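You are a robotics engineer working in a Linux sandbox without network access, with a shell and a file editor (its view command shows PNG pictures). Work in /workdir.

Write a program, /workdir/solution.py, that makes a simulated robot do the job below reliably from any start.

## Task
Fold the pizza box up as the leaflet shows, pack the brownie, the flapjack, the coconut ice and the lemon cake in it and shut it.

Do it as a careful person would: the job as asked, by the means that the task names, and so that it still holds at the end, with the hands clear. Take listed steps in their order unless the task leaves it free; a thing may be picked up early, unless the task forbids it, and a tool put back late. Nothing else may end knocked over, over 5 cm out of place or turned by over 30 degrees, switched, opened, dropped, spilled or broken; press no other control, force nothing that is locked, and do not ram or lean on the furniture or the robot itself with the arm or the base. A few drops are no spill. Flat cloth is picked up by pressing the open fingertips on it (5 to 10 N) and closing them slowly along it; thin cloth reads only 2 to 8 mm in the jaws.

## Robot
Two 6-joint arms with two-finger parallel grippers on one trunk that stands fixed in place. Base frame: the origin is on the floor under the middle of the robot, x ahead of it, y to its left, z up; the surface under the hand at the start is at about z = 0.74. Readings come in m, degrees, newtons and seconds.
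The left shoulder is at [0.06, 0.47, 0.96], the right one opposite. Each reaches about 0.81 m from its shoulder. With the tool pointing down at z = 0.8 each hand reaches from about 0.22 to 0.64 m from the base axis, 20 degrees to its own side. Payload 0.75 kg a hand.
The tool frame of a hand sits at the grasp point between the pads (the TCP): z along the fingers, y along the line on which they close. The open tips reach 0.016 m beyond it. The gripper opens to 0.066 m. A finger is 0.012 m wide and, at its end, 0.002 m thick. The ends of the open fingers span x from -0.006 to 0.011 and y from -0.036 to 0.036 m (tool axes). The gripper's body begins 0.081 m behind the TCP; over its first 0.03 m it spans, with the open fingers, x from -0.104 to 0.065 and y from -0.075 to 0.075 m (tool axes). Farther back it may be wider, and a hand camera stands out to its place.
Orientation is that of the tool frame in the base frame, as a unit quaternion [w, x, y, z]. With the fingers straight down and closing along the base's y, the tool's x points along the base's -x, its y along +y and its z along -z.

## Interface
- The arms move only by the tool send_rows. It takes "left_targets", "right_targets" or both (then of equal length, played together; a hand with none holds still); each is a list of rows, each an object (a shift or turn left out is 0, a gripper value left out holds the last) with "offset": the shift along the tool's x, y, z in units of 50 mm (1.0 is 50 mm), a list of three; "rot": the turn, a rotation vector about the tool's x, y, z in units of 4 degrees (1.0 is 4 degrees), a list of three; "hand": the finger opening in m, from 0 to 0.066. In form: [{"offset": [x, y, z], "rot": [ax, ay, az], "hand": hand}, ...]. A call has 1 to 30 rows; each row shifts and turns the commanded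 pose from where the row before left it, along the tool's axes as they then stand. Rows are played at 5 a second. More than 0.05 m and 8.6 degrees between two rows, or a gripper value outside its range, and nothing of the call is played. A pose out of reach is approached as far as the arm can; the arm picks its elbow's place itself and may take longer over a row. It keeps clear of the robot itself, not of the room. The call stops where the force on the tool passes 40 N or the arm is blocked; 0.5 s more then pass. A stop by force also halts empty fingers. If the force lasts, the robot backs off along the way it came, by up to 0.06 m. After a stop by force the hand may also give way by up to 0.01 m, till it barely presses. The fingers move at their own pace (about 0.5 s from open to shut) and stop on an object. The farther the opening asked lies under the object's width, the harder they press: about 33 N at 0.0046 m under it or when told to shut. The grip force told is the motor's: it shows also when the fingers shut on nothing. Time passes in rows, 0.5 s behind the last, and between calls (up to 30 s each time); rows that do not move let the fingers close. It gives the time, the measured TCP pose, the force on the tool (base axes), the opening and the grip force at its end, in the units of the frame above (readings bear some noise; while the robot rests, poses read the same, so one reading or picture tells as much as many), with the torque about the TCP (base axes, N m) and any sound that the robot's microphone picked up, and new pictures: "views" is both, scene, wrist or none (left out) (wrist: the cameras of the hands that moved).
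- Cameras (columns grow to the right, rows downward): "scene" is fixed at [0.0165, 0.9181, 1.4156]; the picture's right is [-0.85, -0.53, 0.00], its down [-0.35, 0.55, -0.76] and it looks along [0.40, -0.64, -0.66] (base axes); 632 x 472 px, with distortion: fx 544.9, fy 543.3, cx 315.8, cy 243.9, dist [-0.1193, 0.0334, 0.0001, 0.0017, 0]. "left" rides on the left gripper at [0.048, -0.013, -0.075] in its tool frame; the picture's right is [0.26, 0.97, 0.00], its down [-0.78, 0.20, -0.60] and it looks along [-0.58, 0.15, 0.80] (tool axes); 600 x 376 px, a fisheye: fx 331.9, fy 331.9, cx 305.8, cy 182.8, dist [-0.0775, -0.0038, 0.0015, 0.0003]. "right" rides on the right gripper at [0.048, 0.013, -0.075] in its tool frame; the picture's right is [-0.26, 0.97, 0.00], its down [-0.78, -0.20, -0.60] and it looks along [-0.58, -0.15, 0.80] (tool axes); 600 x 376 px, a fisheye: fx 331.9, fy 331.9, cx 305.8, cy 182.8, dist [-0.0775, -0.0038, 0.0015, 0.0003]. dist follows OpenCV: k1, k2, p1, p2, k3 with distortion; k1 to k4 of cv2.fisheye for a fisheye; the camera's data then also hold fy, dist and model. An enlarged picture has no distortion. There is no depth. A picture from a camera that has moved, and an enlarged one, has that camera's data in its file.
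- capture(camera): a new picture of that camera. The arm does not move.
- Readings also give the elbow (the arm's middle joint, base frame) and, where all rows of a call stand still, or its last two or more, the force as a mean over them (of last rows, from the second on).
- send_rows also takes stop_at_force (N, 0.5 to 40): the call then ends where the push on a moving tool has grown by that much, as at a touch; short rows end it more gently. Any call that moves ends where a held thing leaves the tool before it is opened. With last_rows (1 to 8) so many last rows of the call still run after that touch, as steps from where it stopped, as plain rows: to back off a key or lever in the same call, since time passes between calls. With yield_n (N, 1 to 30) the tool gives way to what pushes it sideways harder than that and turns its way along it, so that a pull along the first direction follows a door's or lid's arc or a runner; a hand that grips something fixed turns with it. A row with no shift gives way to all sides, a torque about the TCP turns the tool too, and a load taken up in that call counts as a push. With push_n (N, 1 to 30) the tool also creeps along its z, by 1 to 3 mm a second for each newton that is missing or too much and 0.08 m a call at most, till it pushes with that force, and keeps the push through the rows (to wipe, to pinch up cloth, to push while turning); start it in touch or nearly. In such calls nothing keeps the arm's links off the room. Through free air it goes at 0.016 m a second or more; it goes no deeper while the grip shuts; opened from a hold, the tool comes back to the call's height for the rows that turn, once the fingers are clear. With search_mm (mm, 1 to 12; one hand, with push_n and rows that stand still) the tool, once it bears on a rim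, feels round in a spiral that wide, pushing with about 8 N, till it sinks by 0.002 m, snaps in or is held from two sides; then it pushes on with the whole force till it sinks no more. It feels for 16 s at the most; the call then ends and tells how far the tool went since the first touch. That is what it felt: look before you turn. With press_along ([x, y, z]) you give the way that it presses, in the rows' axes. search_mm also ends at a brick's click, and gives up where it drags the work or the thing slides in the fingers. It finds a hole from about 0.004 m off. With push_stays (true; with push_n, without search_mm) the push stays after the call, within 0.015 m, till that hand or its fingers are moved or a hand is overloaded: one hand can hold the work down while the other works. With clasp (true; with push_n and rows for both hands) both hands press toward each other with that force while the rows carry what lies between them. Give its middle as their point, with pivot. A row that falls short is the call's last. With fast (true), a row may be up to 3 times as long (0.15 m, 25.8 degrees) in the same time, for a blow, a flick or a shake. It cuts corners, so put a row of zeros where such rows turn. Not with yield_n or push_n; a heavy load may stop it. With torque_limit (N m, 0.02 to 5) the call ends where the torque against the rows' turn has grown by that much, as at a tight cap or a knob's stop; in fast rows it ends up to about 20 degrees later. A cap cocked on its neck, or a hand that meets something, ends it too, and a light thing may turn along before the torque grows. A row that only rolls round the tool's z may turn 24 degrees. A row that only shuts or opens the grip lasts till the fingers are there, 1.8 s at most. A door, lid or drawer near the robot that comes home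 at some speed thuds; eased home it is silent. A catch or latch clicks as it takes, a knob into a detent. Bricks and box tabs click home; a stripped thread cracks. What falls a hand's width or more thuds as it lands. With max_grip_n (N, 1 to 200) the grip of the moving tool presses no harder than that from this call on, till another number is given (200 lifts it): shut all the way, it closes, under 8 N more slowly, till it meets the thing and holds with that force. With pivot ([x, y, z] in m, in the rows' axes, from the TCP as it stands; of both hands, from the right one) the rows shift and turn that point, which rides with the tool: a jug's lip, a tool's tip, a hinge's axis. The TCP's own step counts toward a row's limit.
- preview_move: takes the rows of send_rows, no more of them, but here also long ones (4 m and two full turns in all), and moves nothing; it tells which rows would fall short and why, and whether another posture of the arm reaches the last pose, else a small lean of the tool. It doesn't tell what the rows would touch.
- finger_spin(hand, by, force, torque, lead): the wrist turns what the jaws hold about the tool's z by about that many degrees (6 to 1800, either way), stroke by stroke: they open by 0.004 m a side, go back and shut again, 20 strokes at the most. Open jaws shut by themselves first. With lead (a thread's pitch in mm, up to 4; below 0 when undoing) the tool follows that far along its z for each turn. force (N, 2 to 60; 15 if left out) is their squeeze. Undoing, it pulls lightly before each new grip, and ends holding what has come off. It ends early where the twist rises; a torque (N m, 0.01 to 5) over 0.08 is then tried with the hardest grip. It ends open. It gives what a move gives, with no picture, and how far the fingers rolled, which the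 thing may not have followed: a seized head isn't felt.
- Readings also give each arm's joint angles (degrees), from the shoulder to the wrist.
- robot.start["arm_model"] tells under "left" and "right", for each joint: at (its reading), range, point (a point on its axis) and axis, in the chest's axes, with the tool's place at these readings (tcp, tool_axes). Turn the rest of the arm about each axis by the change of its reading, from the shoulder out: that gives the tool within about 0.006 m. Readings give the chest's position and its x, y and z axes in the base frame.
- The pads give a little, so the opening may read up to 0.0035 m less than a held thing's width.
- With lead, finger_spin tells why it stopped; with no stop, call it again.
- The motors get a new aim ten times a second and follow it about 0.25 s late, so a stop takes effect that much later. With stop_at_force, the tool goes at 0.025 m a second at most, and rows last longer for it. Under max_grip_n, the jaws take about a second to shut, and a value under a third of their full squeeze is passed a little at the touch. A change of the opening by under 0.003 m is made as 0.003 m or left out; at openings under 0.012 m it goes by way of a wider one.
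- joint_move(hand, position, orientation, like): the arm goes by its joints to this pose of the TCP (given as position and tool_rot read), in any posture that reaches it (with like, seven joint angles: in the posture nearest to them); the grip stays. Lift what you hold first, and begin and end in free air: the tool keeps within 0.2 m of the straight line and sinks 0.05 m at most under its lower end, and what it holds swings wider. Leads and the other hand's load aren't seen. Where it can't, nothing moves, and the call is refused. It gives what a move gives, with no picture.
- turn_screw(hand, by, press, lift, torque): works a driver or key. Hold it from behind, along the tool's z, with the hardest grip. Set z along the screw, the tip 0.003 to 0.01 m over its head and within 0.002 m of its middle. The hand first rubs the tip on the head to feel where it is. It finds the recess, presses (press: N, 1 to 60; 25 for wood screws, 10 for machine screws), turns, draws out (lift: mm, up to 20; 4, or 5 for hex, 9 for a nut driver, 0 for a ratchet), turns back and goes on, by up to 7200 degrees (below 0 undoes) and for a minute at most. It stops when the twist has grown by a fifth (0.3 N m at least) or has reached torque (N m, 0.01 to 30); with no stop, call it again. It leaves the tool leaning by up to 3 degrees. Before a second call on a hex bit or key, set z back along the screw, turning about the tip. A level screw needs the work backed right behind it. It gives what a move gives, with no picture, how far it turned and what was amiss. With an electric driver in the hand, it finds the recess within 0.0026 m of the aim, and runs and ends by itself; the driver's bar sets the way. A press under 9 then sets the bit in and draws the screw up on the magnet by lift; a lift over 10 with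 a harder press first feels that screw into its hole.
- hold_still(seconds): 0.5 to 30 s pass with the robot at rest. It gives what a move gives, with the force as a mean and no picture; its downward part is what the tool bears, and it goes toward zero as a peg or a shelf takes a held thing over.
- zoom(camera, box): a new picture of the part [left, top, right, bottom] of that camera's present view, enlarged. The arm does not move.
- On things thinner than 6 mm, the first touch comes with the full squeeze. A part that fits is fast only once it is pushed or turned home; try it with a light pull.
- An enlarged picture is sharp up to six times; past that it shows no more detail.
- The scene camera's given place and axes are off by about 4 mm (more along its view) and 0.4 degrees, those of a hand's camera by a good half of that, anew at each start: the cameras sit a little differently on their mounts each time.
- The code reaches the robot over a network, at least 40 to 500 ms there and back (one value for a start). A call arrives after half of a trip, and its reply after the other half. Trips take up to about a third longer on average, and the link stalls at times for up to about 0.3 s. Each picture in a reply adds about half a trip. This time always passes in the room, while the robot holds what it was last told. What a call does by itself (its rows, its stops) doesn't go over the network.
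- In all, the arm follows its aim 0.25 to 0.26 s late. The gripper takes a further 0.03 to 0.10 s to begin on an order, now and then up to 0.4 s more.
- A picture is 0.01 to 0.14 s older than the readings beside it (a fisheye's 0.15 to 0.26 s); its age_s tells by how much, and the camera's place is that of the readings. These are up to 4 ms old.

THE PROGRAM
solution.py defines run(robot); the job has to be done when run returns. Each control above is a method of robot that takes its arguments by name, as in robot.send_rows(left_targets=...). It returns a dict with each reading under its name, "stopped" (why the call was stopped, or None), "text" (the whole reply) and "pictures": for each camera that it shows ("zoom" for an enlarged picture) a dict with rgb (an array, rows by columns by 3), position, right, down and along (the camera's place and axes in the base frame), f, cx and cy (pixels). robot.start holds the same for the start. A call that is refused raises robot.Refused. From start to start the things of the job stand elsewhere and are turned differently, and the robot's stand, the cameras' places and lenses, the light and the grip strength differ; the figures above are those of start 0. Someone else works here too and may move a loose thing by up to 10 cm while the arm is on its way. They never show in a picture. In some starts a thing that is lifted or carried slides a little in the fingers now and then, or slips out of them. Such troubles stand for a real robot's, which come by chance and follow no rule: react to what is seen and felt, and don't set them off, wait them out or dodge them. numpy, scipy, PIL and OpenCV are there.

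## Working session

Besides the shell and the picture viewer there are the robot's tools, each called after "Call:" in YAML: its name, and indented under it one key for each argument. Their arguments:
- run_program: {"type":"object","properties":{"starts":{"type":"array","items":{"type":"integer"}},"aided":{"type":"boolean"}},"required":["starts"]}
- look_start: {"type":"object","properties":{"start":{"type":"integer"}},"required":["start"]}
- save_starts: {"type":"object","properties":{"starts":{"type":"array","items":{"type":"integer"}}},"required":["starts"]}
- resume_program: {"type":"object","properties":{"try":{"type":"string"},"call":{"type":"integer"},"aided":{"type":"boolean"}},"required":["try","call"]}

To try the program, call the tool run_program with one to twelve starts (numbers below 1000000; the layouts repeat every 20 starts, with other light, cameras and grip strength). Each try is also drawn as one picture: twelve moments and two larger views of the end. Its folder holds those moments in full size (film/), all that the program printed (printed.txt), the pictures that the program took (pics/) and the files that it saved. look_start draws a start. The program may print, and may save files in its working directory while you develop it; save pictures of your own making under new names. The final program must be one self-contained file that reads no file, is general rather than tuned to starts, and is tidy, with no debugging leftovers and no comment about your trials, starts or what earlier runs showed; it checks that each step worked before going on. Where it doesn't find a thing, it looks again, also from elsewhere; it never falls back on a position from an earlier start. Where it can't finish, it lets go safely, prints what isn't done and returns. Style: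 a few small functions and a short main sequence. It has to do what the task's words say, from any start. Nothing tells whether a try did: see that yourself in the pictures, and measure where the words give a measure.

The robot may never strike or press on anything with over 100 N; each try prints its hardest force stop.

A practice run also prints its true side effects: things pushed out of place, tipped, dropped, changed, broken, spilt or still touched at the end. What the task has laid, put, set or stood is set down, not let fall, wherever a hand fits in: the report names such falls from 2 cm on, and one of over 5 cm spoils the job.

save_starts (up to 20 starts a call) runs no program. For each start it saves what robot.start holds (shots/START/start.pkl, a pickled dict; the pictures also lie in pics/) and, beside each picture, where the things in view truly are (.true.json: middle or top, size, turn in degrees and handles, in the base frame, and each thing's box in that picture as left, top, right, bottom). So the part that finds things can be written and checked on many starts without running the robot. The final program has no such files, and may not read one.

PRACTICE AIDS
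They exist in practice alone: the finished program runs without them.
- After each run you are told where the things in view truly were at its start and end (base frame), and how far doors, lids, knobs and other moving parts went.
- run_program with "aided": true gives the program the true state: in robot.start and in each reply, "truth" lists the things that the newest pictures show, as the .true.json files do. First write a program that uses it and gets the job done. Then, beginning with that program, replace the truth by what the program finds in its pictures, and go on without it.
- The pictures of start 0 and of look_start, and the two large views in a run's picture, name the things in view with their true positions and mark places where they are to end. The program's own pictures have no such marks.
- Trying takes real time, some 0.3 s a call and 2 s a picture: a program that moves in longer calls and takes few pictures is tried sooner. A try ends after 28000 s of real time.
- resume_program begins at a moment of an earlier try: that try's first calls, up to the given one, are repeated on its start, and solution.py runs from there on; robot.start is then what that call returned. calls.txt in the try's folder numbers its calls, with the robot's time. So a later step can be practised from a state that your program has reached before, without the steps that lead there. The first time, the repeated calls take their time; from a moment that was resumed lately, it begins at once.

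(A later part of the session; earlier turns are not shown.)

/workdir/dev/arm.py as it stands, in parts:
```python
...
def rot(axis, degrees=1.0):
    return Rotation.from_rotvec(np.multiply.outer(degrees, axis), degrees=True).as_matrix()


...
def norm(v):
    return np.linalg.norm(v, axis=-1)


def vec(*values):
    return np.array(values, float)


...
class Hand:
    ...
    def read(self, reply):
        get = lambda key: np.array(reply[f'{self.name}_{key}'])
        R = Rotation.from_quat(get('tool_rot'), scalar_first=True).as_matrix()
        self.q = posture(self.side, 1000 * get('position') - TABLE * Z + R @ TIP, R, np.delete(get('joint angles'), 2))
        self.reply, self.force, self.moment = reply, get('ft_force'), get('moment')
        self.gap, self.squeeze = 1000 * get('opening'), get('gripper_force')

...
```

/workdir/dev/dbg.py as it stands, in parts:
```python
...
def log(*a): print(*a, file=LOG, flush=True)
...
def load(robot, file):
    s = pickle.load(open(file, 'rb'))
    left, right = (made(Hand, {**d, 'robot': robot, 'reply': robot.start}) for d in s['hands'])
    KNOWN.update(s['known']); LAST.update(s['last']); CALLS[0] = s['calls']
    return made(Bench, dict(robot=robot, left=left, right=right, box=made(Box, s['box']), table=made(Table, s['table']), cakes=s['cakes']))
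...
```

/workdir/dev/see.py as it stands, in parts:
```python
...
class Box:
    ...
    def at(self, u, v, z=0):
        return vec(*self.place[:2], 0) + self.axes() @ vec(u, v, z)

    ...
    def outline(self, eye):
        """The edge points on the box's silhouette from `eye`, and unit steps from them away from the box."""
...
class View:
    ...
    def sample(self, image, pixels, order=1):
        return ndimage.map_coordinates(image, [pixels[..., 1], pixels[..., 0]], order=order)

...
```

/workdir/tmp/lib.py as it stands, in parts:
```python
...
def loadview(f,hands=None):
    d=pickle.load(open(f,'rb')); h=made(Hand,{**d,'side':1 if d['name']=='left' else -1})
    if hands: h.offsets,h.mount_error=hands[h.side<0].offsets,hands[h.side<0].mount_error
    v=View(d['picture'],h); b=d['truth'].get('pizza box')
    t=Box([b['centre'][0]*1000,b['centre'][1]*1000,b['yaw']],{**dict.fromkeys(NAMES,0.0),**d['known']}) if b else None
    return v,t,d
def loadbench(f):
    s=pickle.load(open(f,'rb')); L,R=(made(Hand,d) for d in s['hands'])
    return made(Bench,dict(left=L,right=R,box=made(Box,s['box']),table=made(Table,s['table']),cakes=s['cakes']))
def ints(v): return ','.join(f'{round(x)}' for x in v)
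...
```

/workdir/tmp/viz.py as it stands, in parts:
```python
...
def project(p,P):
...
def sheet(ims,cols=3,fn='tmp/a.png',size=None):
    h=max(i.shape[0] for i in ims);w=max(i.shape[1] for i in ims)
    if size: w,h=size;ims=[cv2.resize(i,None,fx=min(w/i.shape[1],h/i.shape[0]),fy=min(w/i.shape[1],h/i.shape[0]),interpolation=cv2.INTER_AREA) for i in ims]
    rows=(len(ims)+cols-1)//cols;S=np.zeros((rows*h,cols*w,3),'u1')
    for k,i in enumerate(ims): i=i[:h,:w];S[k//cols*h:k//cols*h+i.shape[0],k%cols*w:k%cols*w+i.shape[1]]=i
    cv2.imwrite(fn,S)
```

```bash
cd /workdir && cat dev/lid.py dev/pack.py dev/main.py dev/dbg.py dev/e1.py; cat tmp/lib.py tmp/map.py
```

```text
# ------------------------------------------------------------------ the lid
def swung(box, angle, flap=None):
    """The box with its lid swung up and over by `angle`: first the back wall stands up, then the lid comes down."""
    return Box(box.place, {**box.folds, 'back': min(angle, 90), 'lid': max(angle - 90, 0), 'flap': flap or box.folds['flap']})


def astride(box, tip, lean, gap, which, opening, load=FREE):
    """The waypoint that has the finger toward the lid (which = 1) or the front (-1) at `tip`, leaning toward the lid."""
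    R = tool(box.place[2], lean, box.place[2] + 90)
    return tip - which * R[:, 1] * gap / 2, R, opening, load


def lift_point(box, angle, depth=26, opening=0, pull=0):
    """The hand on the flap's faces, with the lid lifted to `angle`."""
    flap = box.folds['flap']
    tip = swung(box, angle, min(flap, 126 - angle)).point('flap', 0, 316 + depth)
    return astride(box, tip, max(-36, 90 - flap - angle), 0, 0, opening, push(pull * box.axes() @ vec(0, cos(angle), sin(angle))))


def raise_lid(bench):
    """Lift the lid by its flap, with the box pinned, so that the back wall's crease holds it off the table."""
    box, left = bench.box, bench.left
    ways = lambda: [(bench.right, pin_way(box, -86.5, -50, 53)), (left, [lift_point(box, angle) for angle in (0, 30, 60, 85, 106)])]

    def done():
        bench.inspect(0, 230)
        return box.folds['back'] + box.folds['lid'] > 27

    def step():
        bench.prepare(lambda: {0: ways()}, 0, 230)
        start = box.folds['back']
        left.travel(*lift_point(box, start, 110, 34)[:3])
        pin(bench.right, pin_way(box, -86.5, -50, 53), 16)
        left.move(lift_point(box, start, 26, 34))
        left.grip(0, 20)
        box.expect('back', 38, 12)
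        box.expect('lid', 0, 4)
        for angle in np.linspace(start, 106, 12)[1:]:
            left.move(lift_point(box, angle, pull=3), step=25)
        bench.robot.hold_still(seconds=10)
        left.move(*[lift_point(box, angle) for angle in (95, 80, 65, 52)], step=25)
        left.grip(40, 200)
        left.move(lift_point(box, 52, 90, 40))
        unpin(bench.right)

    bench.persist('the lid is not raised', done, step, 3)


def push_way(box, angles):
    """The left hand's shut fingertips on the lid's outer face, sliding toward its crease as it comes down."""
    return [astride(box, swung(box, angle).point('lid', 0, 143 + np.interp(angle, (130, 155), (146, 75)), 0), 33, 4, -1, 0)
            for angle in angles]


def backstop_way(box):
    """From the lid round to behind the back wall."""
    return [(box.at(0, v, z), tool(box.place[2], 28, box.place[2] + 90), 0, FREE) for v, z in ((40, 100), (120, 80), (115, 32), (95, 32))]


def tuck_point(box, angle, reach, depth, z=0, newtons=0):
    """The right hand with one fingertip on the lid and the other `reach` from its crease, `depth` below its top."""
    gap = min(OPEN, depth / sin(205 - angle))
    tip = swung(box, angle).point('lid', 0, 143 + reach - gap * cos(205 - angle), 0) + z * Z
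    return astride(box, tip, -25, gap, 1, gap, push(box.axes() @ vec(0, newtons, 0)))


def push_lid(hand, box):
    """Swing the lid over from behind till its flap hangs just before the front wall."""
    start = np.clip(box.folds['back'] + box.folds['lid'] - 25, 20, 120)
    way = push_way(box, (*np.arange(start, 131, 10), 140, 148, 155, 159))
    hand.travel(way[0][0] + box.axes() @ vec(0, 75, 0), way[0][1], 0)
    hand.move(*way, step=14)
    for name, fold in (('back', 90), ('lid', 70)):
        box.expect(name, fold, 5)


def tuck(hand, other, box):
    """Take the lid over, bend its flap in behind the front wall with the other hand as a backstop, and press it shut."""
    at = lambda *values: tuck_point(box, *values)
    hand.travel(*at(161, 212, 30, 60)[:3], height=160)
    hand.look().follow(box, 0, 0)
    hand.move(at(161, 212, 30, 45), at(161, 212, 30, 6))
    hand.settle(1.5)
    hand.move(at(161, 202, 30, 2), at(161, 186, 30, 0, 1), step=5, max_grip_n=12)
    other.move(*backstop_way(box)[:-1])
    other.move(backstop_way(box)[-1], step=8)
    for values in ((161, 178, 31, 0, 1), (161, 170, 32, 0, 1), (161, 165, 32, 0, 1.5), (164, 165, 32, 0, 1.5),
                   (167, 165, 31, 0, 1.5), (170, 165, 30, 0, 1.5)):
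        hand.move(at(*values), step=4)
    for values in ((170, 178, 28), (171, 190, 24), (174, 205, 20), (178, 210, 20), (180, 210, 20), (182, 210, 20)):
        hand.move(at(*values), step=5)
    hand.robot.hold_still(seconds=5)
    hand.move(at(180, 210, 20, 10), at(180, 210, 20, 100))
    other.go(other.goal()[0] + box.axes() @ vec(0, 40, 80))


def shut_lid(bench):
    box = bench.box
    ways = lambda: [(bench.left, push_way(box, (20, 60, 100, 130, 159)) + backstop_way(box)),
                    (bench.right, [tuck_point(box, 161, 212, 30, 60), tuck_point(box, 161, 165, 32), tuck_point(box, 180, 210, 20)])]

    def done():
        bench.inspect(0, 40, 0)
        return box.folds['back'] + box.folds['lid'] > 175

    def step():
        bench.prepare(lambda: {0: ways()}, 0, 40, 0)
        push_lid(bench.left, box)
        tuck(bench.right, bench.left, box)
        box.expect('lid', 90, 25)
        box.expect('flap', 90, 15)
        bench.left.height = 290

    bench.persist('the lid is not shut', done, step, 3)


# ------------------------------------------------------------------ the cakes
SLOTS = {'brownie': (31, 32), 'flapjack': (-31, 32), 'coconut ice': (31, -28), 'lemon cake': (-31, -28)}


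def survey(bench):
    """Calibrate the arms on the flat blank, find the cakes and map the table."""
    bench.right.park()
    bench.box, views = calibrate([bench.left, bench.right])
    for x, y, yaw in ((330, -170, 0), (400, -300, 60), (420, -100, -70)):
        bench.right.travel(vec(x, y, 220), tool(yaw), OPEN)
        views.append(bench.right.look())
    for view in views:
        view.place_camera()
    bench.cakes = find_cakes(views[-3:])
    bench.table = Table(views, bench.box, bench.cakes.values())


def cake_grips(cake, lean):
    """The four ways to stand at a cake at (x, y, z, yaw) with the fingers on two of its faces."""
    return [[(cake[:3] + z * Z, tool(yaw, lean, yaw + 180), OPEN, FREE) for z in (60, 0)] for yaw in cake[3] + vec(90, 0, 180, -90)]


def pack_cake(bench, name):
    box = bench.box
    slot = lambda: np.r_[box.at(*SLOTS[name], 14), box.place[2]]
    picks = lambda hand, lean: {i: [(hand, way)] for i, way in enumerate(cake_grips(bench.cakes[name], lean))}
    styles = [(hand, lean) for hand in (bench.right, bench.left) for lean in (24, 12, 30)]
    reach = [bench.rooms(picks(*style), box.place[None]).max() for style in styles]
    styles = [style for style, room in zip(styles, reach) if room >= min(ENOUGH, max(reach))]
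    bench.inspect(0, 60)
    hand, lean, i = bench.prepare(lambda: {(hand, lean, i): [(hand, way)] for hand, lean in styles for i, way in enumerate(cake_grips(slot(), lean))}, 0, 60)
    (bench.left if hand is bench.right else bench.right).park()
    put = cake_grips(slot(), lean)[i]
    take = cake_grips(bench.cakes[name], lean)[bench.choose(picks(hand, lean))]
    hand.travel(*take[0][:3])
    bench.cakes[name] = find_cakes([hand.look()])[name]
    p, R = bench.cakes[name][:3], take[1][1]
    hand.go(p + 28 * Z, R)
    hand.settle(2)
    hand.go(p, R, step=12)
    hand.grip(36, 4)
    bench.robot.hold_still(seconds=0.6)
    hand.travel(put[1][0] + 26 * Z, put[1][1], height=78)
    hand.settle(2)
    hand.go(put[1][0] + Z, step=8)
    hand.grip(56, 200)
    hand.go(put[0][0] + 10 * Z)
    hand.look()


# ------------------------------------------------------------------ the job
def fold_all_ears(bench):
    fold_ears(bench, ('near back ear', 'far back ear'), 175, 0, -70)
    fold_ears(bench, ('near front ear',), 150, 40, -183)
    fold_ears(bench, ('far front ear',), 150, -40, -183)


def fold_front(bench):
    crease(bench, 'inner', 80, 170, 10)
    crease(bench, 'front', 44, 94, 15)


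def fold_lid(bench):
    crease(bench, 'far wing', 81, 160)
    crease(bench, 'near wing', 81, 160)
    crease(bench, 'flap', 50, 110)


def pack(bench):
    for name in SLOTS:
        pack_cake(bench, name)


STEPS = (survey, fold_sides, fold_all_ears, fold_front, lock_front, fold_lid, raise_lid, pack, shut_lid)


def run(robot):
    bench = Bench(robot)
    try:
        for step in STEPS:
            step(bench)
    except (Trouble, robot.Refused) as trouble:
        print(f'Not done: {trouble}')
    for hand in (bench.right, bench.left):
        with suppress(Trouble, robot.Refused):
            hand.retreat()
            hand.park()

import pickle, time, os, glob, traceback
np.set_printoptions(suppress=True, linewidth=200, precision=1)
LOG = open('log.txt', 'w')
START = int(re.findall(r'start(\d+)', os.getcwd())[0])
TRUE = {'left side': 'near side', 'right side': 'far side', 'left front ear': 'near front ear', 'right front ear': 'far front ear', 'left back ear': 'near back ear',
        'right back ear': 'far back ear', 'front wall': 'front', 'wall top': 'top', 'inner wall': 'inner', 'back wall': 'back', 'lid': 'lid', 'left lid wing': 'near wing',
        'right lid wing': 'far wing', 'lid flap': 'flap'}
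SHORT = {'near side': 'NS', 'far side': 'FS', 'near front ear': 'nf', 'far front ear': 'ff', 'near back ear': 'nb', 'far back ear': 'fb', 'front': 'F', 'top': 'T', 'inner': 'I',
         'back': 'B', 'lid': 'lid', 'near wing': 'nw', 'far wing': 'fw', 'flap': 'fl', 'floor': ''}
KNOWN, SHOWN, LAST, CALLS, VERBOSE, CLOCK = {}, {}, {}, [0], [True], [0]
def log(*a): print(*a, file=LOG, flush=True)
def truth(reply):
    T = {t['name'].replace('pizza box ', ''): t for t in reply.get('truth', [])}
    for k in ('brownie', 'flapjack', 'coconut ice', 'lemon cake', 'square cake slab'):
        if k in T and k in LAST and norm(np.subtract(T[k]['centre'], LAST[k]['centre'])) > 0.012 and T[k]['centre'][2] < 0.765: log('  MOVED', k, LAST[k]['centre'], T[k]['centre'], T[k]['yaw'], T[k]['tilt'])
    LAST.update(T)
    KNOWN.update({TRUE[k]: t['now'] for k, t in T.items() if k in TRUE})
    return T
def true_box():
    b = LAST.get('pizza box')
    return b and Box([b['centre'][0] * 1000, b['centre'][1] * 1000, b['yaw']], {**dict.fromkeys(NAMES, 0.0), **KNOWN})
def angles(reply):
    T = truth(reply); s = ''
    for k, v in KNOWN.items():
        if abs(v - SHOWN.get(k, 0)) > 1.5: s += f' {SHORT[k]}={v:.0f}'; SHOWN[k] = v
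    if 'pizza box' in T:
        b = T['pizza box']; t = f' [{b["centre"][0]*1000:.0f},{b["centre"][1]*1000:.0f},{b["yaw"]:.0f}' + (f' tilt{b["tilt"]}]' if b['tilt'] else ']')
        if t != SHOWN.get('box'): s += t; SHOWN['box'] = t
    return s
def ints(v): return ','.join(f'{round(x)}' for x in v)
def trace(h):
    (p, R), (g, G) = h.pose(), h.goal(); r = h.reply
    words = [l[:100] for l in r['text'].split('\n') if any(w in l for w in ('sound', 'heard', 'click', 'thud', 'clear of'))]
    log(f'{h.name[0]}#{CALLS[0]} @{ints(g)} e{ints(p - g)} F{ints(h.force)} M{ints(100 * np.array(r[h.name + "_moment"])[:2])} a{ints(10 * rotvec(R @ G.T)[:2])} g{h.gap:.1f}/{h.squeeze:.0f}{angles(r)}', *words)
class Counted:
    def __init__(s, robot): s.robot, s.start, s.Refused = robot, robot.start, robot.Refused
    def __getattr__(s, k):
        f = getattr(s.robot, k)
        def call(**o):
            CALLS[0] += 1
            try: r = f(**o)
            except s.Refused as e: log('  REFUSED', k, str(e)[:200]); raise
            truth(r); CLOCK[0] = r.get('t', CLOCK[0])
            if r.get('stopped'): log('  STOP', CALLS[0], r['stopped'][:90])
            if 'out of reach' in r.get('text', ''): log('  REACH', CALLS[0], [l[60:260] for l in r['text'].split('\n') if 'reach' in l])
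            if 'heard' in r.get('text', ''): log('  HEARD', CALLS[0], [l[:80] for l in r['text'].split('\n') if 'heard' in l])
            return r
        return call
def wrap(owner, name):
    """Decorator: f(original, *args) replaces owner.name."""
    def deco(f):
        if owner is None: old = globals()[name]; globals()[name] = lambda *a, **k: f(old, *a, **k)
        else: old = getattr(owner, name); setattr(owner, name, lambda *a, **k: f(old, *a, **k))
    return deco
@wrap(Hand, 'play')
def _(old, self, steps, **o):
    try: return old(self, steps, **o)
    except Stopped as e: log('  STOPPED', e); raise
    finally: trace(self)
@wrap(Hand, 'look')
def _(old, self):
    v = old(self); v.call = CALLS[0]
    pickle.dump(dict(picture=v.picture, name=self.name, q=v.q, mount=self.mount, offsets=self.offsets, mount_error=self.mount_error, t=self.reply['t'], gap=self.gap,
                     truth=dict(LAST), known=dict(KNOWN), box=BENCH and BENCH[0].box and vars(BENCH[0].box)), open(f'view{CALLS[0]:04d}.pkl', 'wb'))
    return v
@wrap(View, 'follow')
def _(old, self, box, *a):
    ok, t = old(self, box, *a), true_box()
    folds = ' '.join(f'{SHORT[k]}={t.folds[k]:.0f}' + (f'({box.folds[k] - t.folds[k]:+.0f})' if abs(box.folds[k] - t.folds[k]) > 3.5 else '') for k in NAMES if abs(t.folds[k]) > 1 or abs(box.folds[k]) > 1) if t else \
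        ' '.join(f'{SHORT[k]}={box.folds[k]:.0f}' for k in box.doubts)
    log('  seen' if ok else '  UNSEEN', self.call, f'[{ints((t or box).place)}] e{ints(box.place - (t or box).place)}', 'n' + ints(self.agreement(box)), folds)
    return ok
@wrap(Straddle, 'leave')
def _(old, self): log('  reached', round(self.reached), 'from', round(self.rest)); old(self)
@wrap(Bench, 'carry')
def _(old, self, way, place): log('  carry', ints(place)); old(self, way, place)
@wrap(Bench, 'prepare')
def _(old, self, options, *a):
    key = old(self, options, *a); here = self.box.place[None]
    log('  room', round(self.rooms(options(), here).max()), round(self.box_room(here)[0]), str([getattr(k, 'name', k) for k in key]).replace(' ', '') if key else ''); return key
@wrap(None, 'crease')
def _(old, bench, name, *a): log('--', name); old(bench, name, *a)
@wrap(None, 'adjust')
def _(old, hands, box, sightings):
    m = old(hands, box, sightings); ADJ[:] = [s[-1] for s in sightings], m; return m
@wrap(None, 'calibrate')
def _(old, hands):
    try: box, views = old(hands)
    finally: log('  cal', ints(ADJ[0]), ints(ADJ[1]), hands[0].offsets, hands[1].offsets)
    if true_box(): log('  cal place', box.place - true_box().place)
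    return box, views
ADJ, BENCH = [], []
def snap(robot, cam='scene'): robot.capture(camera=cam)
def save(name, bench):
    """Checkpoint for resume_program."""
    state = dict(hands=[{k: v for k, v in vars(h).items() if k not in ('robot', 'reply')} for h in (bench.left, bench.right)], known=KNOWN, last=LAST, calls=CALLS[0],
                 box=vars(bench.box), table=vars(bench.table), cakes=bench.cakes)
    pickle.dump(state, open(f'ck_{name}.pkl', 'wb')); log('CKPT', name, CALLS[0], f't{CLOCK[0]:.0f}')
def made(cls, d):
    o = cls.__new__(cls); vars(o).update(d); return o
def load(robot, file):
    s = pickle.load(open(file, 'rb'))
    left, right = (made(Hand, {**d, 'robot': robot, 'reply': robot.start}) for d in s['hands'])
    KNOWN.update(s['known']); LAST.update(s['last']); CALLS[0] = s['calls']
    return made(Bench, dict(robot=robot, left=left, right=right, box=made(Box, s['box']), table=made(Table, s['table']), cakes=s['cakes']))
def run(robot):
    robot, names = Counted(robot), [f.__name__ for f in STEPS]
    truth(robot.start)
    if robot.start['t'] > 0:
        tag = open('/workdir/dev/resume.txt').read().split()
        bench, names = load(robot, glob.glob(f'/workdir/runs/{tag[0]}_start{START}/ck_{tag[1]}.pkl')[0]), tag[2:] or names[names.index(tag[1]) + 1:]
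    else:
        bench, names = Bench(robot), names[:names.index(UPTO) + 1]
    BENCH.append(bench)
    try:
        for name in names:
            log('---', name)
            globals()[name](bench)
            save(name, bench)
    except Exception as e:
        log('TROUBLE', repr(e), '' if isinstance(e, Trouble) else traceback.format_exc())
    for hand in (bench.right, bench.left):
        with suppress(Trouble, robot.Refused):
            hand.retreat()
            hand.park()
UPTO = 'shut_lid'
def find_cakes(views):
    if any(n not in LAST for n in SLOTS): snap(views[0].hand.robot)
    return {n: vec(1000 * LAST[n]['centre'][0], 1000 * LAST[n]['centre'][1], 19, LAST[n]['yaw']) for n in SLOTS}
import sys,glob,pickle,os,json
for f in ('arm','see','cal','room','ops','lid','pack','main'): exec(open(f'/workdir/dev/{f}.py').read())
sys.path.insert(0,'/workdir/tmp'); from viz import sheet
np.set_printoptions(suppress=True, linewidth=200, precision=1)
def made(cls, d):
    o = cls.__new__(cls); vars(o).update(d); return o
def loadview(f,hands=None):
    d=pickle.load(open(f,'rb')); h=made(Hand,{**d,'side':1 if d['name']=='left' else -1})
    if hands: h.offsets,h.mount_error=hands[h.side<0].offsets,hands[h.side<0].mount_error
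    v=View(d['picture'],h); b=d['truth'].get('pizza box')
    t=Box([b['centre'][0]*1000,b['centre'][1]*1000,b['yaw']],{**dict.fromkeys(NAMES,0.0),**d['known']}) if b else None
    return v,t,d
def loadbench(f):
    s=pickle.load(open(f,'rb')); L,R=(made(Hand,d) for d in s['hands'])
    return made(Bench,dict(left=L,right=R,box=made(Box,s['box']),table=made(Table,s['table']),cakes=s['cakes']))
def ints(v): return ','.join(f'{round(x)}' for x in v)
SH={'near side': 'NS', 'far side': 'FS', 'near front ear': 'nf', 'far front ear': 'ff', 'near back ear': 'nb', 'far back ear': 'fb', 'front': 'F', 'top': 'T', 'inner': 'I','back': 'B', 'lid': 'lid', 'near wing': 'nw', 'far wing': 'fw', 'flap': 'fl', 'floor': ''}
exec(open('/workdir/tmp/lib.py').read())
def draw(b,views=None,boxes=(),tag=''):
    t=b.table; S=2
    im=np.full((len(XS),len(YS),3),128,'u1')
    if views:
        acc=np.zeros((len(XS),len(YS),3));w=np.zeros((len(XS),len(YS)))
        for v in views:
            px=v.project(CELLS); c=np.stack([v.sample(v.rgb[...,k],px) for k in (2,1,0)],-1); wm=v.sample(v.warmth,px,0)
            k=(c.sum(-1)>150)*(norm(CELLS-v.eye)<3*v.eye[2])*np.where(wm<-0.09,30,1)/norm(CELLS-v.eye)**2; acc+=c*k[...,None]; w+=k
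        im=(acc/(w[...,None]+1e-12)).astype('u1')
    im=cv2.resize(im,None,fx=S,fy=S,interpolation=cv2.INTER_NEAREST)
    P=lambda x,y:(int((y-YS[0])/CELL*S+1),int((x-XS[0])/CELL*S+1))
    for y,n,f in zip(YS,t.near,t.far): cv2.circle(im,P(n,y),1,(0,255,0),-1); cv2.circle(im,P(f,y),1,(0,0,255),-1)
    for i,j in zip(*np.nonzero((t.slab<0)&(t.slab>-8))): cv2.circle(im,P(XS[i],YS[j]),1,(255,0,255),-1)
    for bx,col in boxes:
        for p in bx.edges(Z)[0]: cv2.circle(im,P(*p[:2]),0,col,-1)
    cv2.line(im,P(175,-500),P(175,900),(0,255,255),1)
    im=im[::-1,::-1].copy(); cv2.putText(im,tag,(5,25),0,.9,(0,255,0),2); return im
if __name__=='__main__':
    ims=[]
    for n in sys.argv[2:]:
        d=f'/workdir/runs/{sys.argv[1]}_start{n}'; b=loadbench(d+'/ck_survey.pkl')
        V=[loadview(f,(b.left,b.right))[0] for f in sorted(glob.glob(d+'/view*'))[:19]]
        b.table=Table(V,b.box,b.cakes.values())
        ims.append(draw(b,V,[(b.box,(0,0,0))],n))
    sheet(ims,3)
```

```bash
cd /workdir && cat > tmp/col.py <<'E'
exec(open('/workdir/tmp/lib.py').read())
for n in (0,2,3,7,8,12,16,19):
    d=f'/workdir/runs/059_start{n}'; b=loadbench(d+'/ck_survey.pkl')
    V=[loadview(f,(b.left,b.right))[0] for f in sorted(glob.glob(d+'/view*'))[:19]]
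    for name in ('left','right'):
        C,T=[],[]
        for v in V:
            if v.hand.name!=name: continue
            _,p,away=b.box.outline(v.eye)
            i,o=(np.stack([v.sample(v.rgb[...,k],v.project(p+s*away),0) for k in range(3)],-1) for s in (-10,10))
            ok=(i.sum(1)>100)&(o.sum(1)>100)&(i[:,0]-i[:,2]>o[:,0]-o[:,2]+20)
            if ok.sum()>30: C.append(np.median(i[ok],0)); T.append(np.median(o[ok],0))
        C,T=np.array(C),np.array(T)
        w=lambda c:(c[:,0]-c[:,2])/(c.sum(1)+60)
        print(n,name,len(C),'card',ints(np.median(C,0)),'sum',ints(np.percentile(C.sum(1),(0,100))),'w',ints(1000*np.percentile(w(C),(0,50,100))),'table',ints(np.median(T,0)),'w',ints(1000*np.percentile(w(T),(0,50,100))),'ratio',np.round(np.median(T/C,0),2)*100)
E
python3 tmp/col.py; cat tmp/viz.py | grep -A12 "def sheet"
```

```text
0 left 10 card 215,180,132 sum 466,567 w 137,142,145 table 121,152,172 w -101,-94,-80 ratio [ 57.  84. 129.]
0 right 8 card 218,182,136 sum 491,568 w 136,139,140 table 125,152,174 w -101,-97,-86 ratio [ 57.  84. 129.]
2 left 10 card 221,183,131 sum 478,594 w 151,154,157 table 132,155,170 w -89,-75,-43 ratio [ 57.  83. 128.]
2 right 7 card 203,165,114 sum 452,520 w 155,162,165 table 121,145,153 w -83,-78,-57 ratio [ 56.  83. 129.]
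3 left 10 card 205,192,148 sum 526,611 w 91,96,101 table 124,162,188 w -133,-119,-113 ratio [ 60.  84. 128.]
3 right 8 card 227,194,142 sum 532,606 w 135,138,139 table 139,165,182 w -88,-83,-73 ratio [ 60.  85. 129.]
7 left 10 card 198,158,108 sum 414,494 w 170,173,175 table 113,131,139 w -72,-64,-28 ratio [ 58.  85. 133.]
7 right 8 card 219,186,133 sum 502,597 w 136,144,149 table 127,157,172 w -88,-83,-68 ratio [ 59.  84. 128.]
8 left 10 card 221,184,143 sum 478,604 w 124,126,134 table 132,157,184 w -106,-100,-82 ratio [ 60.  85. 128.]
8 right 8 card 217,187,144 sum 491,584 w 116,120,122 table 122,155,179 w -118,-113,-106 ratio [ 56.  84. 125.]
12 left 10 card 185,149,113 sum 407,480 w 140,144,147 table 113,131,151 w -89,-86,-80 ratio [ 60.  87. 133.]
12 right 8 card 227,191,146 sum 501,625 w 124,129,134 table 133,161,188 w -101,-99,-92 ratio [ 60.  85. 128.]
16 left 10 card 215,177,129 sum 464,558 w 146,149,151 table 130,153,169 w -91,-82,-68 ratio [ 59.  86. 131.]
16 right 9 card 252,218,166 sum 586,674 w 99,125,135 table 152,186,212 w -102,-99,-75 ratio [ 61.  84. 127.]
19 left 10 card 180,158,119 sum 271,512 w 97,117,120 table 105,132,154 w -138,-121,-78 ratio [ 56.  83. 129.]
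19 right 7 card 186,157,114 sum 368,506 w 120,144,148 table 110,136,149 w -93,-90,-70 ratio [ 57.  84. 129.]
def sheet(ims,cols=3,fn='tmp/a.png',size=None):
    h=max(i.shape[0] for i in ims);w=max(i.shape[1] for i in ims)
    if size: w,h=size;ims=[cv2.resize(i,None,fx=min(w/i.shape[1],h/i.shape[0]),fy=min(w/i.shape[1],h/i.shape[0]),interpolation=cv2.INTER_AREA) for i in ims]
    rows=(len(ims)+cols-1)//cols;S=np.zeros((rows*h,cols*w,3),'u1')
    for k,i in enumerate(ims): i=i[:h,:w];S[k//cols*h:k//cols*h+i.shape[0],k%cols*w:k%cols*w+i.shape[1]]=i
    cv2.imwrite(fn,S)
```

```bash
cd /workdir && cat > tmp/col2.py <<'E'
exec(open('/workdir/tmp/lib.py').read())
ims=[]
for n in (2,7,3,16):
    d=f'/workdir/runs/059_start{n}'; b=loadbench(d+'/ck_survey.pkl')
    V=[loadview(f,(b.left,b.right))[0] for f in sorted(glob.glob(d+'/view*'))[:19]]
    G={}
    for name in ('left','right'):
        C=[]
        for v in V:
            if v.hand.name!=name: continue
            _,p,away=b.box.outline(v.eye)
            i=np.stack([v.sample(v.rgb[...,k],v.project(p-10*away),0) for k in range(3)],-1)
            C.append(i[v.sample(v.kind,v.project(p-10*away),0)>0])
        G[name]=vec(215,182,135)/np.median(np.concatenate(C),0)
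    for k in (0,16,18):
        v=V[k]; rgb=v.rgb*G[v.hand.name]; w=(rgb[...,0]-rgb[...,2])/(rgb.sum(2)+60)
        im=np.clip(rgb,0,255)[...,::-1].astype('u1').copy()
        for t,c in ((-0.045,(0,0,255)),):
            cs,_=cv2.findContours(np.uint8(w<t),cv2.RETR_LIST,cv2.CHAIN_APPROX_NONE); cv2.drawContours(im,cs,-1,c,1)
        ims.append(im)
sheet(ims,3)
E
python3 tmp/col2.py
```

```text
(no output)
```

View /workdir/tmp/a.png

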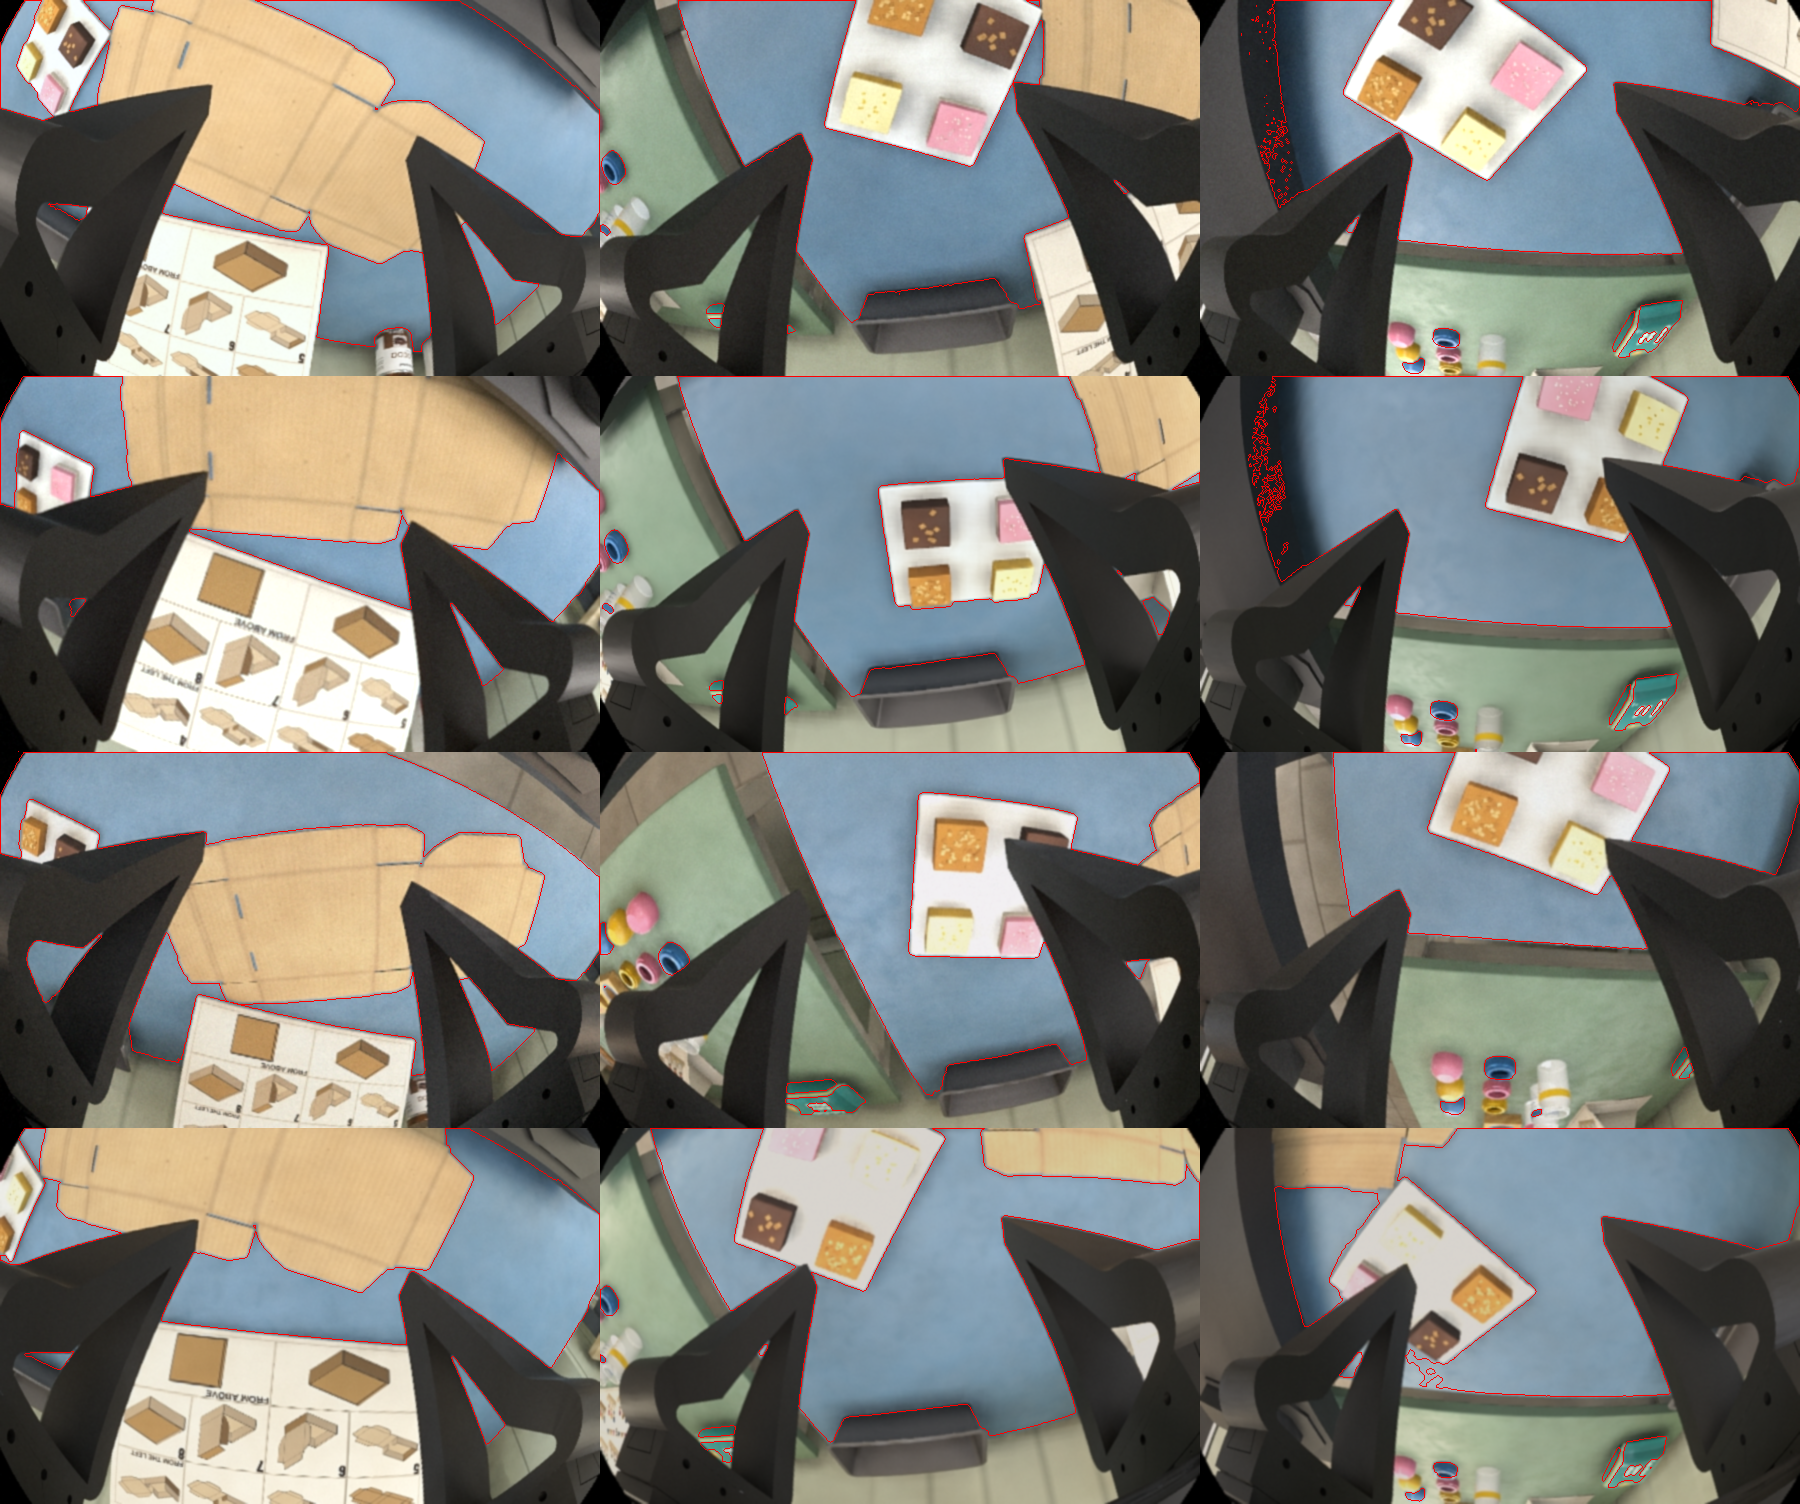

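```bash
cd /workdir && cat > tmp/col3.py <<'E'
exec(open('/workdir/tmp/lib.py').read())
ims=[]
for n in (0,2,3,7,8,12,16,19):
    d=f'/workdir/runs/059_start{n}'; b=loadbench(d+'/ck_survey.pkl')
    V=[loadview(f,(b.left,b.right))[0] for f in sorted(glob.glob(d+'/view*'))[:19]]
    c=np.mean([x[:2] for x in b.cakes.values()],0)
    g=np.stack(np.meshgrid(c[0]-np.arange(-110,110,1.),c[1]-np.arange(-110,110,1.),[30.],indexing='ij'),-1)[:,:,0]
    print(n,{k:ints(x[[0,1,3]]) for k,x in b.cakes.items()})
    for v in V[-3:]+[V[-9]]:
        px=v.project(g); raw=np.float32(v.picture['rgb'])
        im=np.stack([v.sample(raw[...,k],px) for k in (2,1,0)],-1).astype('u1').copy()
        for x in b.cakes.values():
            P=np.array([x[:2]+(rot(Z,x[3])@vec(a,e,0))[:2] for a,e in ((-24,-24),(24,-24),(24,24),(-24,24))])
            for p in P: cv2.circle(im,(int(round(c[1]-p[1]+110)),int(round(c[0]-p[0]+110))),1,(0,255,0),-1)
        ims.append(im)
sheet(ims,8)
E
python3 tmp/col3.py; python3 -c "
import json;d=json.load(open('/workdir/shots/0/pics/000_scene.true.json'));print([ (t['name'],t.get('size'),t.get('centre')) for t in (d if isinstance(d,list) else d['things']) if 'pizza' not in t['name']])"
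```

```text
0 {'brownie': '478,-174,-91', 'flapjack': '479,-88,-89', 'coconut ice': '378,-174,-87', 'lemon cake': '379,-88,-90'}
2 {'brownie': '351,-92,58', 'flapjack': '306,-165,60', 'coconut ice': '436,-144,62', 'lemon cake': '391,-218,59'}
3 {'brownie': '426,-58,72', 'flapjack': '399,-140,73', 'coconut ice': '521,-89,76', 'lemon cake': '495,-171,72'}
7 {'brownie': '452,-176,170', 'flapjack': '537,-190,172', 'coconut ice': '468,-78,174', 'lemon cake': '553,-92,171'}
8 {'brownie': '452,-242,157', 'flapjack': '531,-275,158', 'coconut ice': '490,-150,161', 'lemon cake': '570,-183,157'}
12 {'brownie': '269,-95,129', 'flapjack': '324,-161,131', 'coconut ice': '346,-31,133', 'lemon cake': '401,-97,130'}
16 {'brownie': '355,-319,-131', 'flapjack': '411,-254,-130', 'coconut ice': '279,-254,-127', 'lemon cake': '336,-188,-131'}
19 {'brownie': '427,-80,60', 'flapjack': '385,-155,62', 'coconut ice': '514,-129,64', 'lemon cake': '472,-204,61'}
[('brownie', [0.048, 0.048, 0.022], [0.478, -0.174, 0.759]), ('flapjack', [0.048, 0.048, 0.022], [0.479, -0.088, 0.759]), ('coconut ice', [0.048, 0.048, 0.022], [0.378, -0.174, 0.759]), ('lemon cake', [0.048, 0.048, 0.022], [0.379, -0.088, 0.759]), ('square cake slab', [0.165, 0.19, 0.008], [0.428, -0.131, 0.744])]
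```

View /workdir/tmp/a.png

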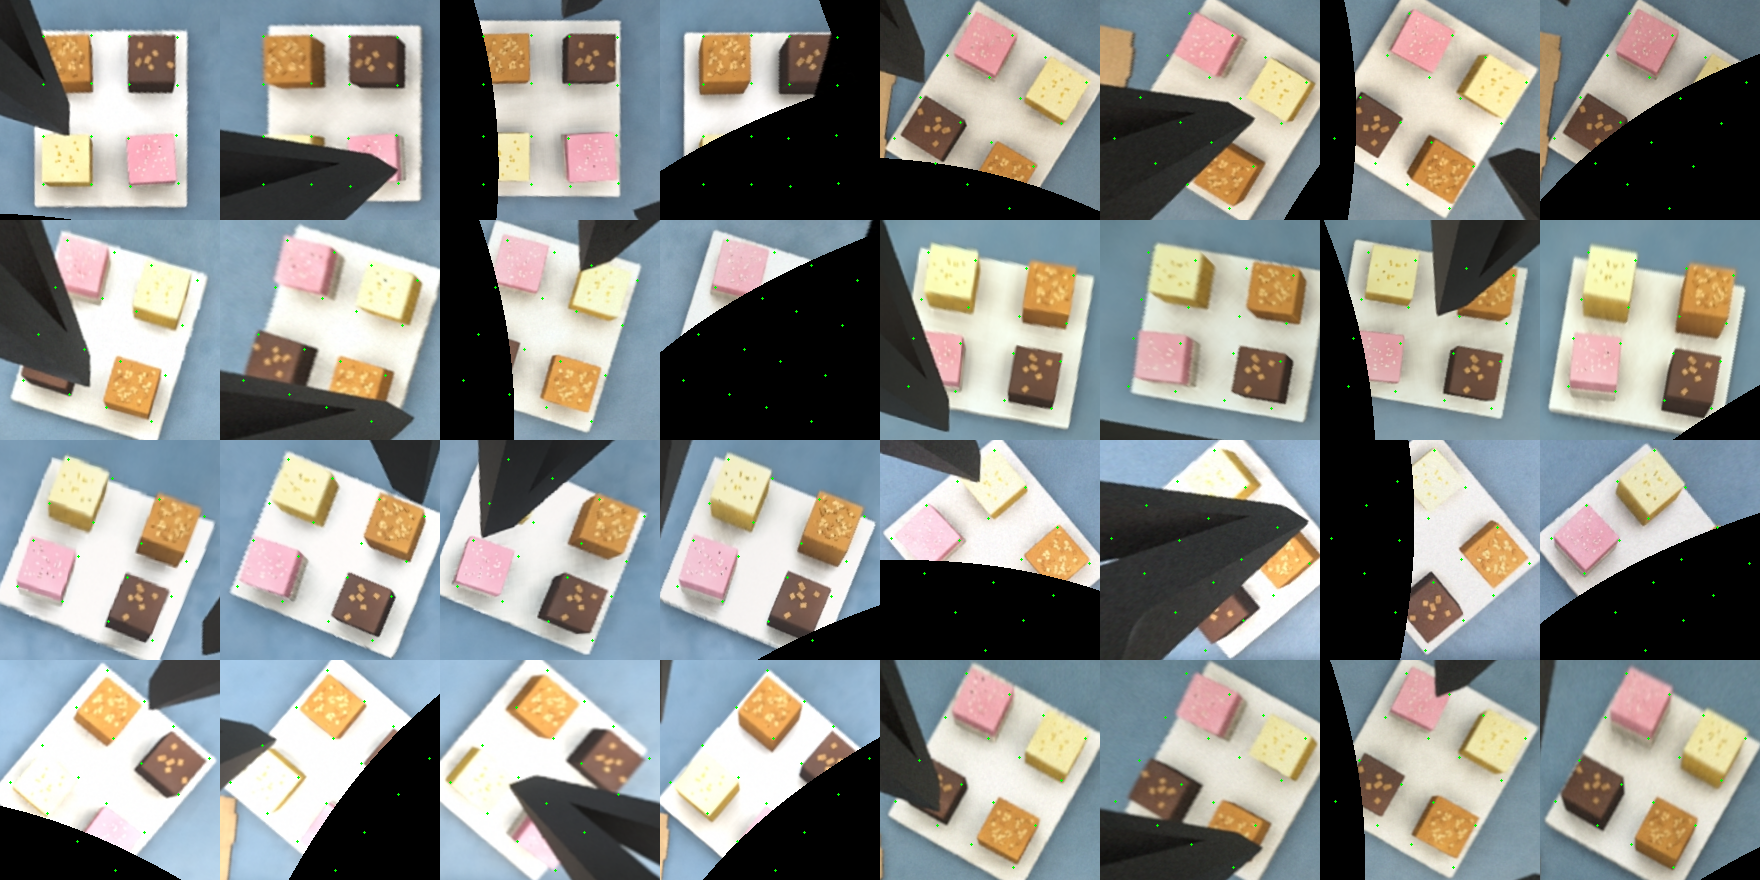

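```bash
cd /workdir && cat > tmp/col4.py <<'E'
exec(open('/workdir/tmp/lib.py').read())
S=600; im=np.full((S,S,3),255,'u1'); im2=im.copy()
col={'brownie':(0,40,90),'flapjack':(0,140,255),'coconut ice':(255,0,255),'lemon cake':(0,200,200),'card':(0,160,0),'slab':(128,128,128),'table':(255,0,0)}
allp={k:[] for k in col}
for n in (0,2,3,7,8,12,16,19):
    d=f'/workdir/runs/059_start{n}'; b=loadbench(d+'/ck_survey.pkl')
    V=[loadview(f,(b.left,b.right))[0] for f in sorted(glob.glob(d+'/view*'))[:19]]
    G={}
    for name in ('left','right'):
        C=[]
        for v in V:
            if v.hand.name!=name: continue
            _,p,away=b.box.outline(v.eye)
            i=np.stack([v.sample(v.rgb[...,k],v.project(p-10*away),0) for k in range(3)],-1)
            C.append(i[v.sample(v.kind,v.project(p-10*away),0)>0])
        G[name]=vec(215,182,135)/np.median(np.concatenate(C),0)
    g=np.mgrid[-16:17:4,-16:17:4,0:1].reshape(3,-1).T
    pts={k:g@rot(Z,x[3]).T+(x[0],x[1],30) for k,x in b.cakes.items()}
    c=np.mean([x[:2] for x in b.cakes.values()],0)
    pts['slab']=g*0.5+(c[0],c[1],8); pts['card']=g*4+b.box.at(0,0,3); pts['table']=g+b.box.at(0,400)
    for v in V:
        for k,p in pts.items():
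            if k in b.cakes and norm(p[0]-v.eye)>1.6*v.eye[2]: continue
            px=v.project(p); rgb=np.stack([v.sample(v.rgb[...,j],px) for j in range(3)],-1)*G[v.hand.name]
            rgb=rgb[rgb.sum(1)>20]+8
            if not len(rgb): continue
            a,bb,l=np.log(rgb[:,0]/rgb[:,1]),np.log(rgb[:,1]/rgb[:,2]),np.log(rgb[:,1]/190)
            allp[k].append(np.c_[a,bb,l])
            for x,y,z in zip(a,bb,l):
                cv2.circle(im,(int(200+500*x),int(430-400*y)),0,col[k],-1); cv2.circle(im2,(int(200+500*x),int(150-180*z)),0,col[k],-1)
for I in (im,im2):
    for t in np.arange(-.4,1.1,.2): cv2.line(I,(int(200+500*t),0),(int(200+500*t),8),(0,0,0)); cv2.putText(I,f'{t:.1f}',(int(190+500*t),22),0,.4,(0,0,0))
for t in np.arange(-.4,1.1,.2): cv2.putText(im,f'{t:.1f}',(0,int(434-400*t)),0,.4,(0,0,0))
for t in np.arange(-2.4,.7,.4): cv2.putText(im2,f'{t:.1f}',(0,int(154-180*t)),0,.4,(0,0,0))
sheet([im,im2],2)
for k,v in allp.items():
    v=np.concatenate(v); v=v[(v[:,2]>-0.7)|(v[:,0]>0.2)]; print(k,np.round(np.percentile(v,(10,50,90),0).T*100).astype(int).tolist())
E
python3 tmp/col4.py
```

```text
brownie [[24, 28, 31], [14, 18, 32], [-83, -68, -34]]
flapjack [[21, 30, 33], [47, 59, 65], [-27, -13, 3]]
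coconut ice [[15, 25, 32], [-7, -5, -3], [-8, 2, 12]]
lemon cake [[0, 2, 4], [9, 23, 30], [15, 26, 34]]
card [[14, 16, 17], [27, 29, 30], [-5, 4, 10]]
slab [[-1, 0, 20], [-1, 3, 11], [-6, 26, 34]]
table [[-24, -19, 1], [-14, -11, 3], [-30, -15, 2]]
```

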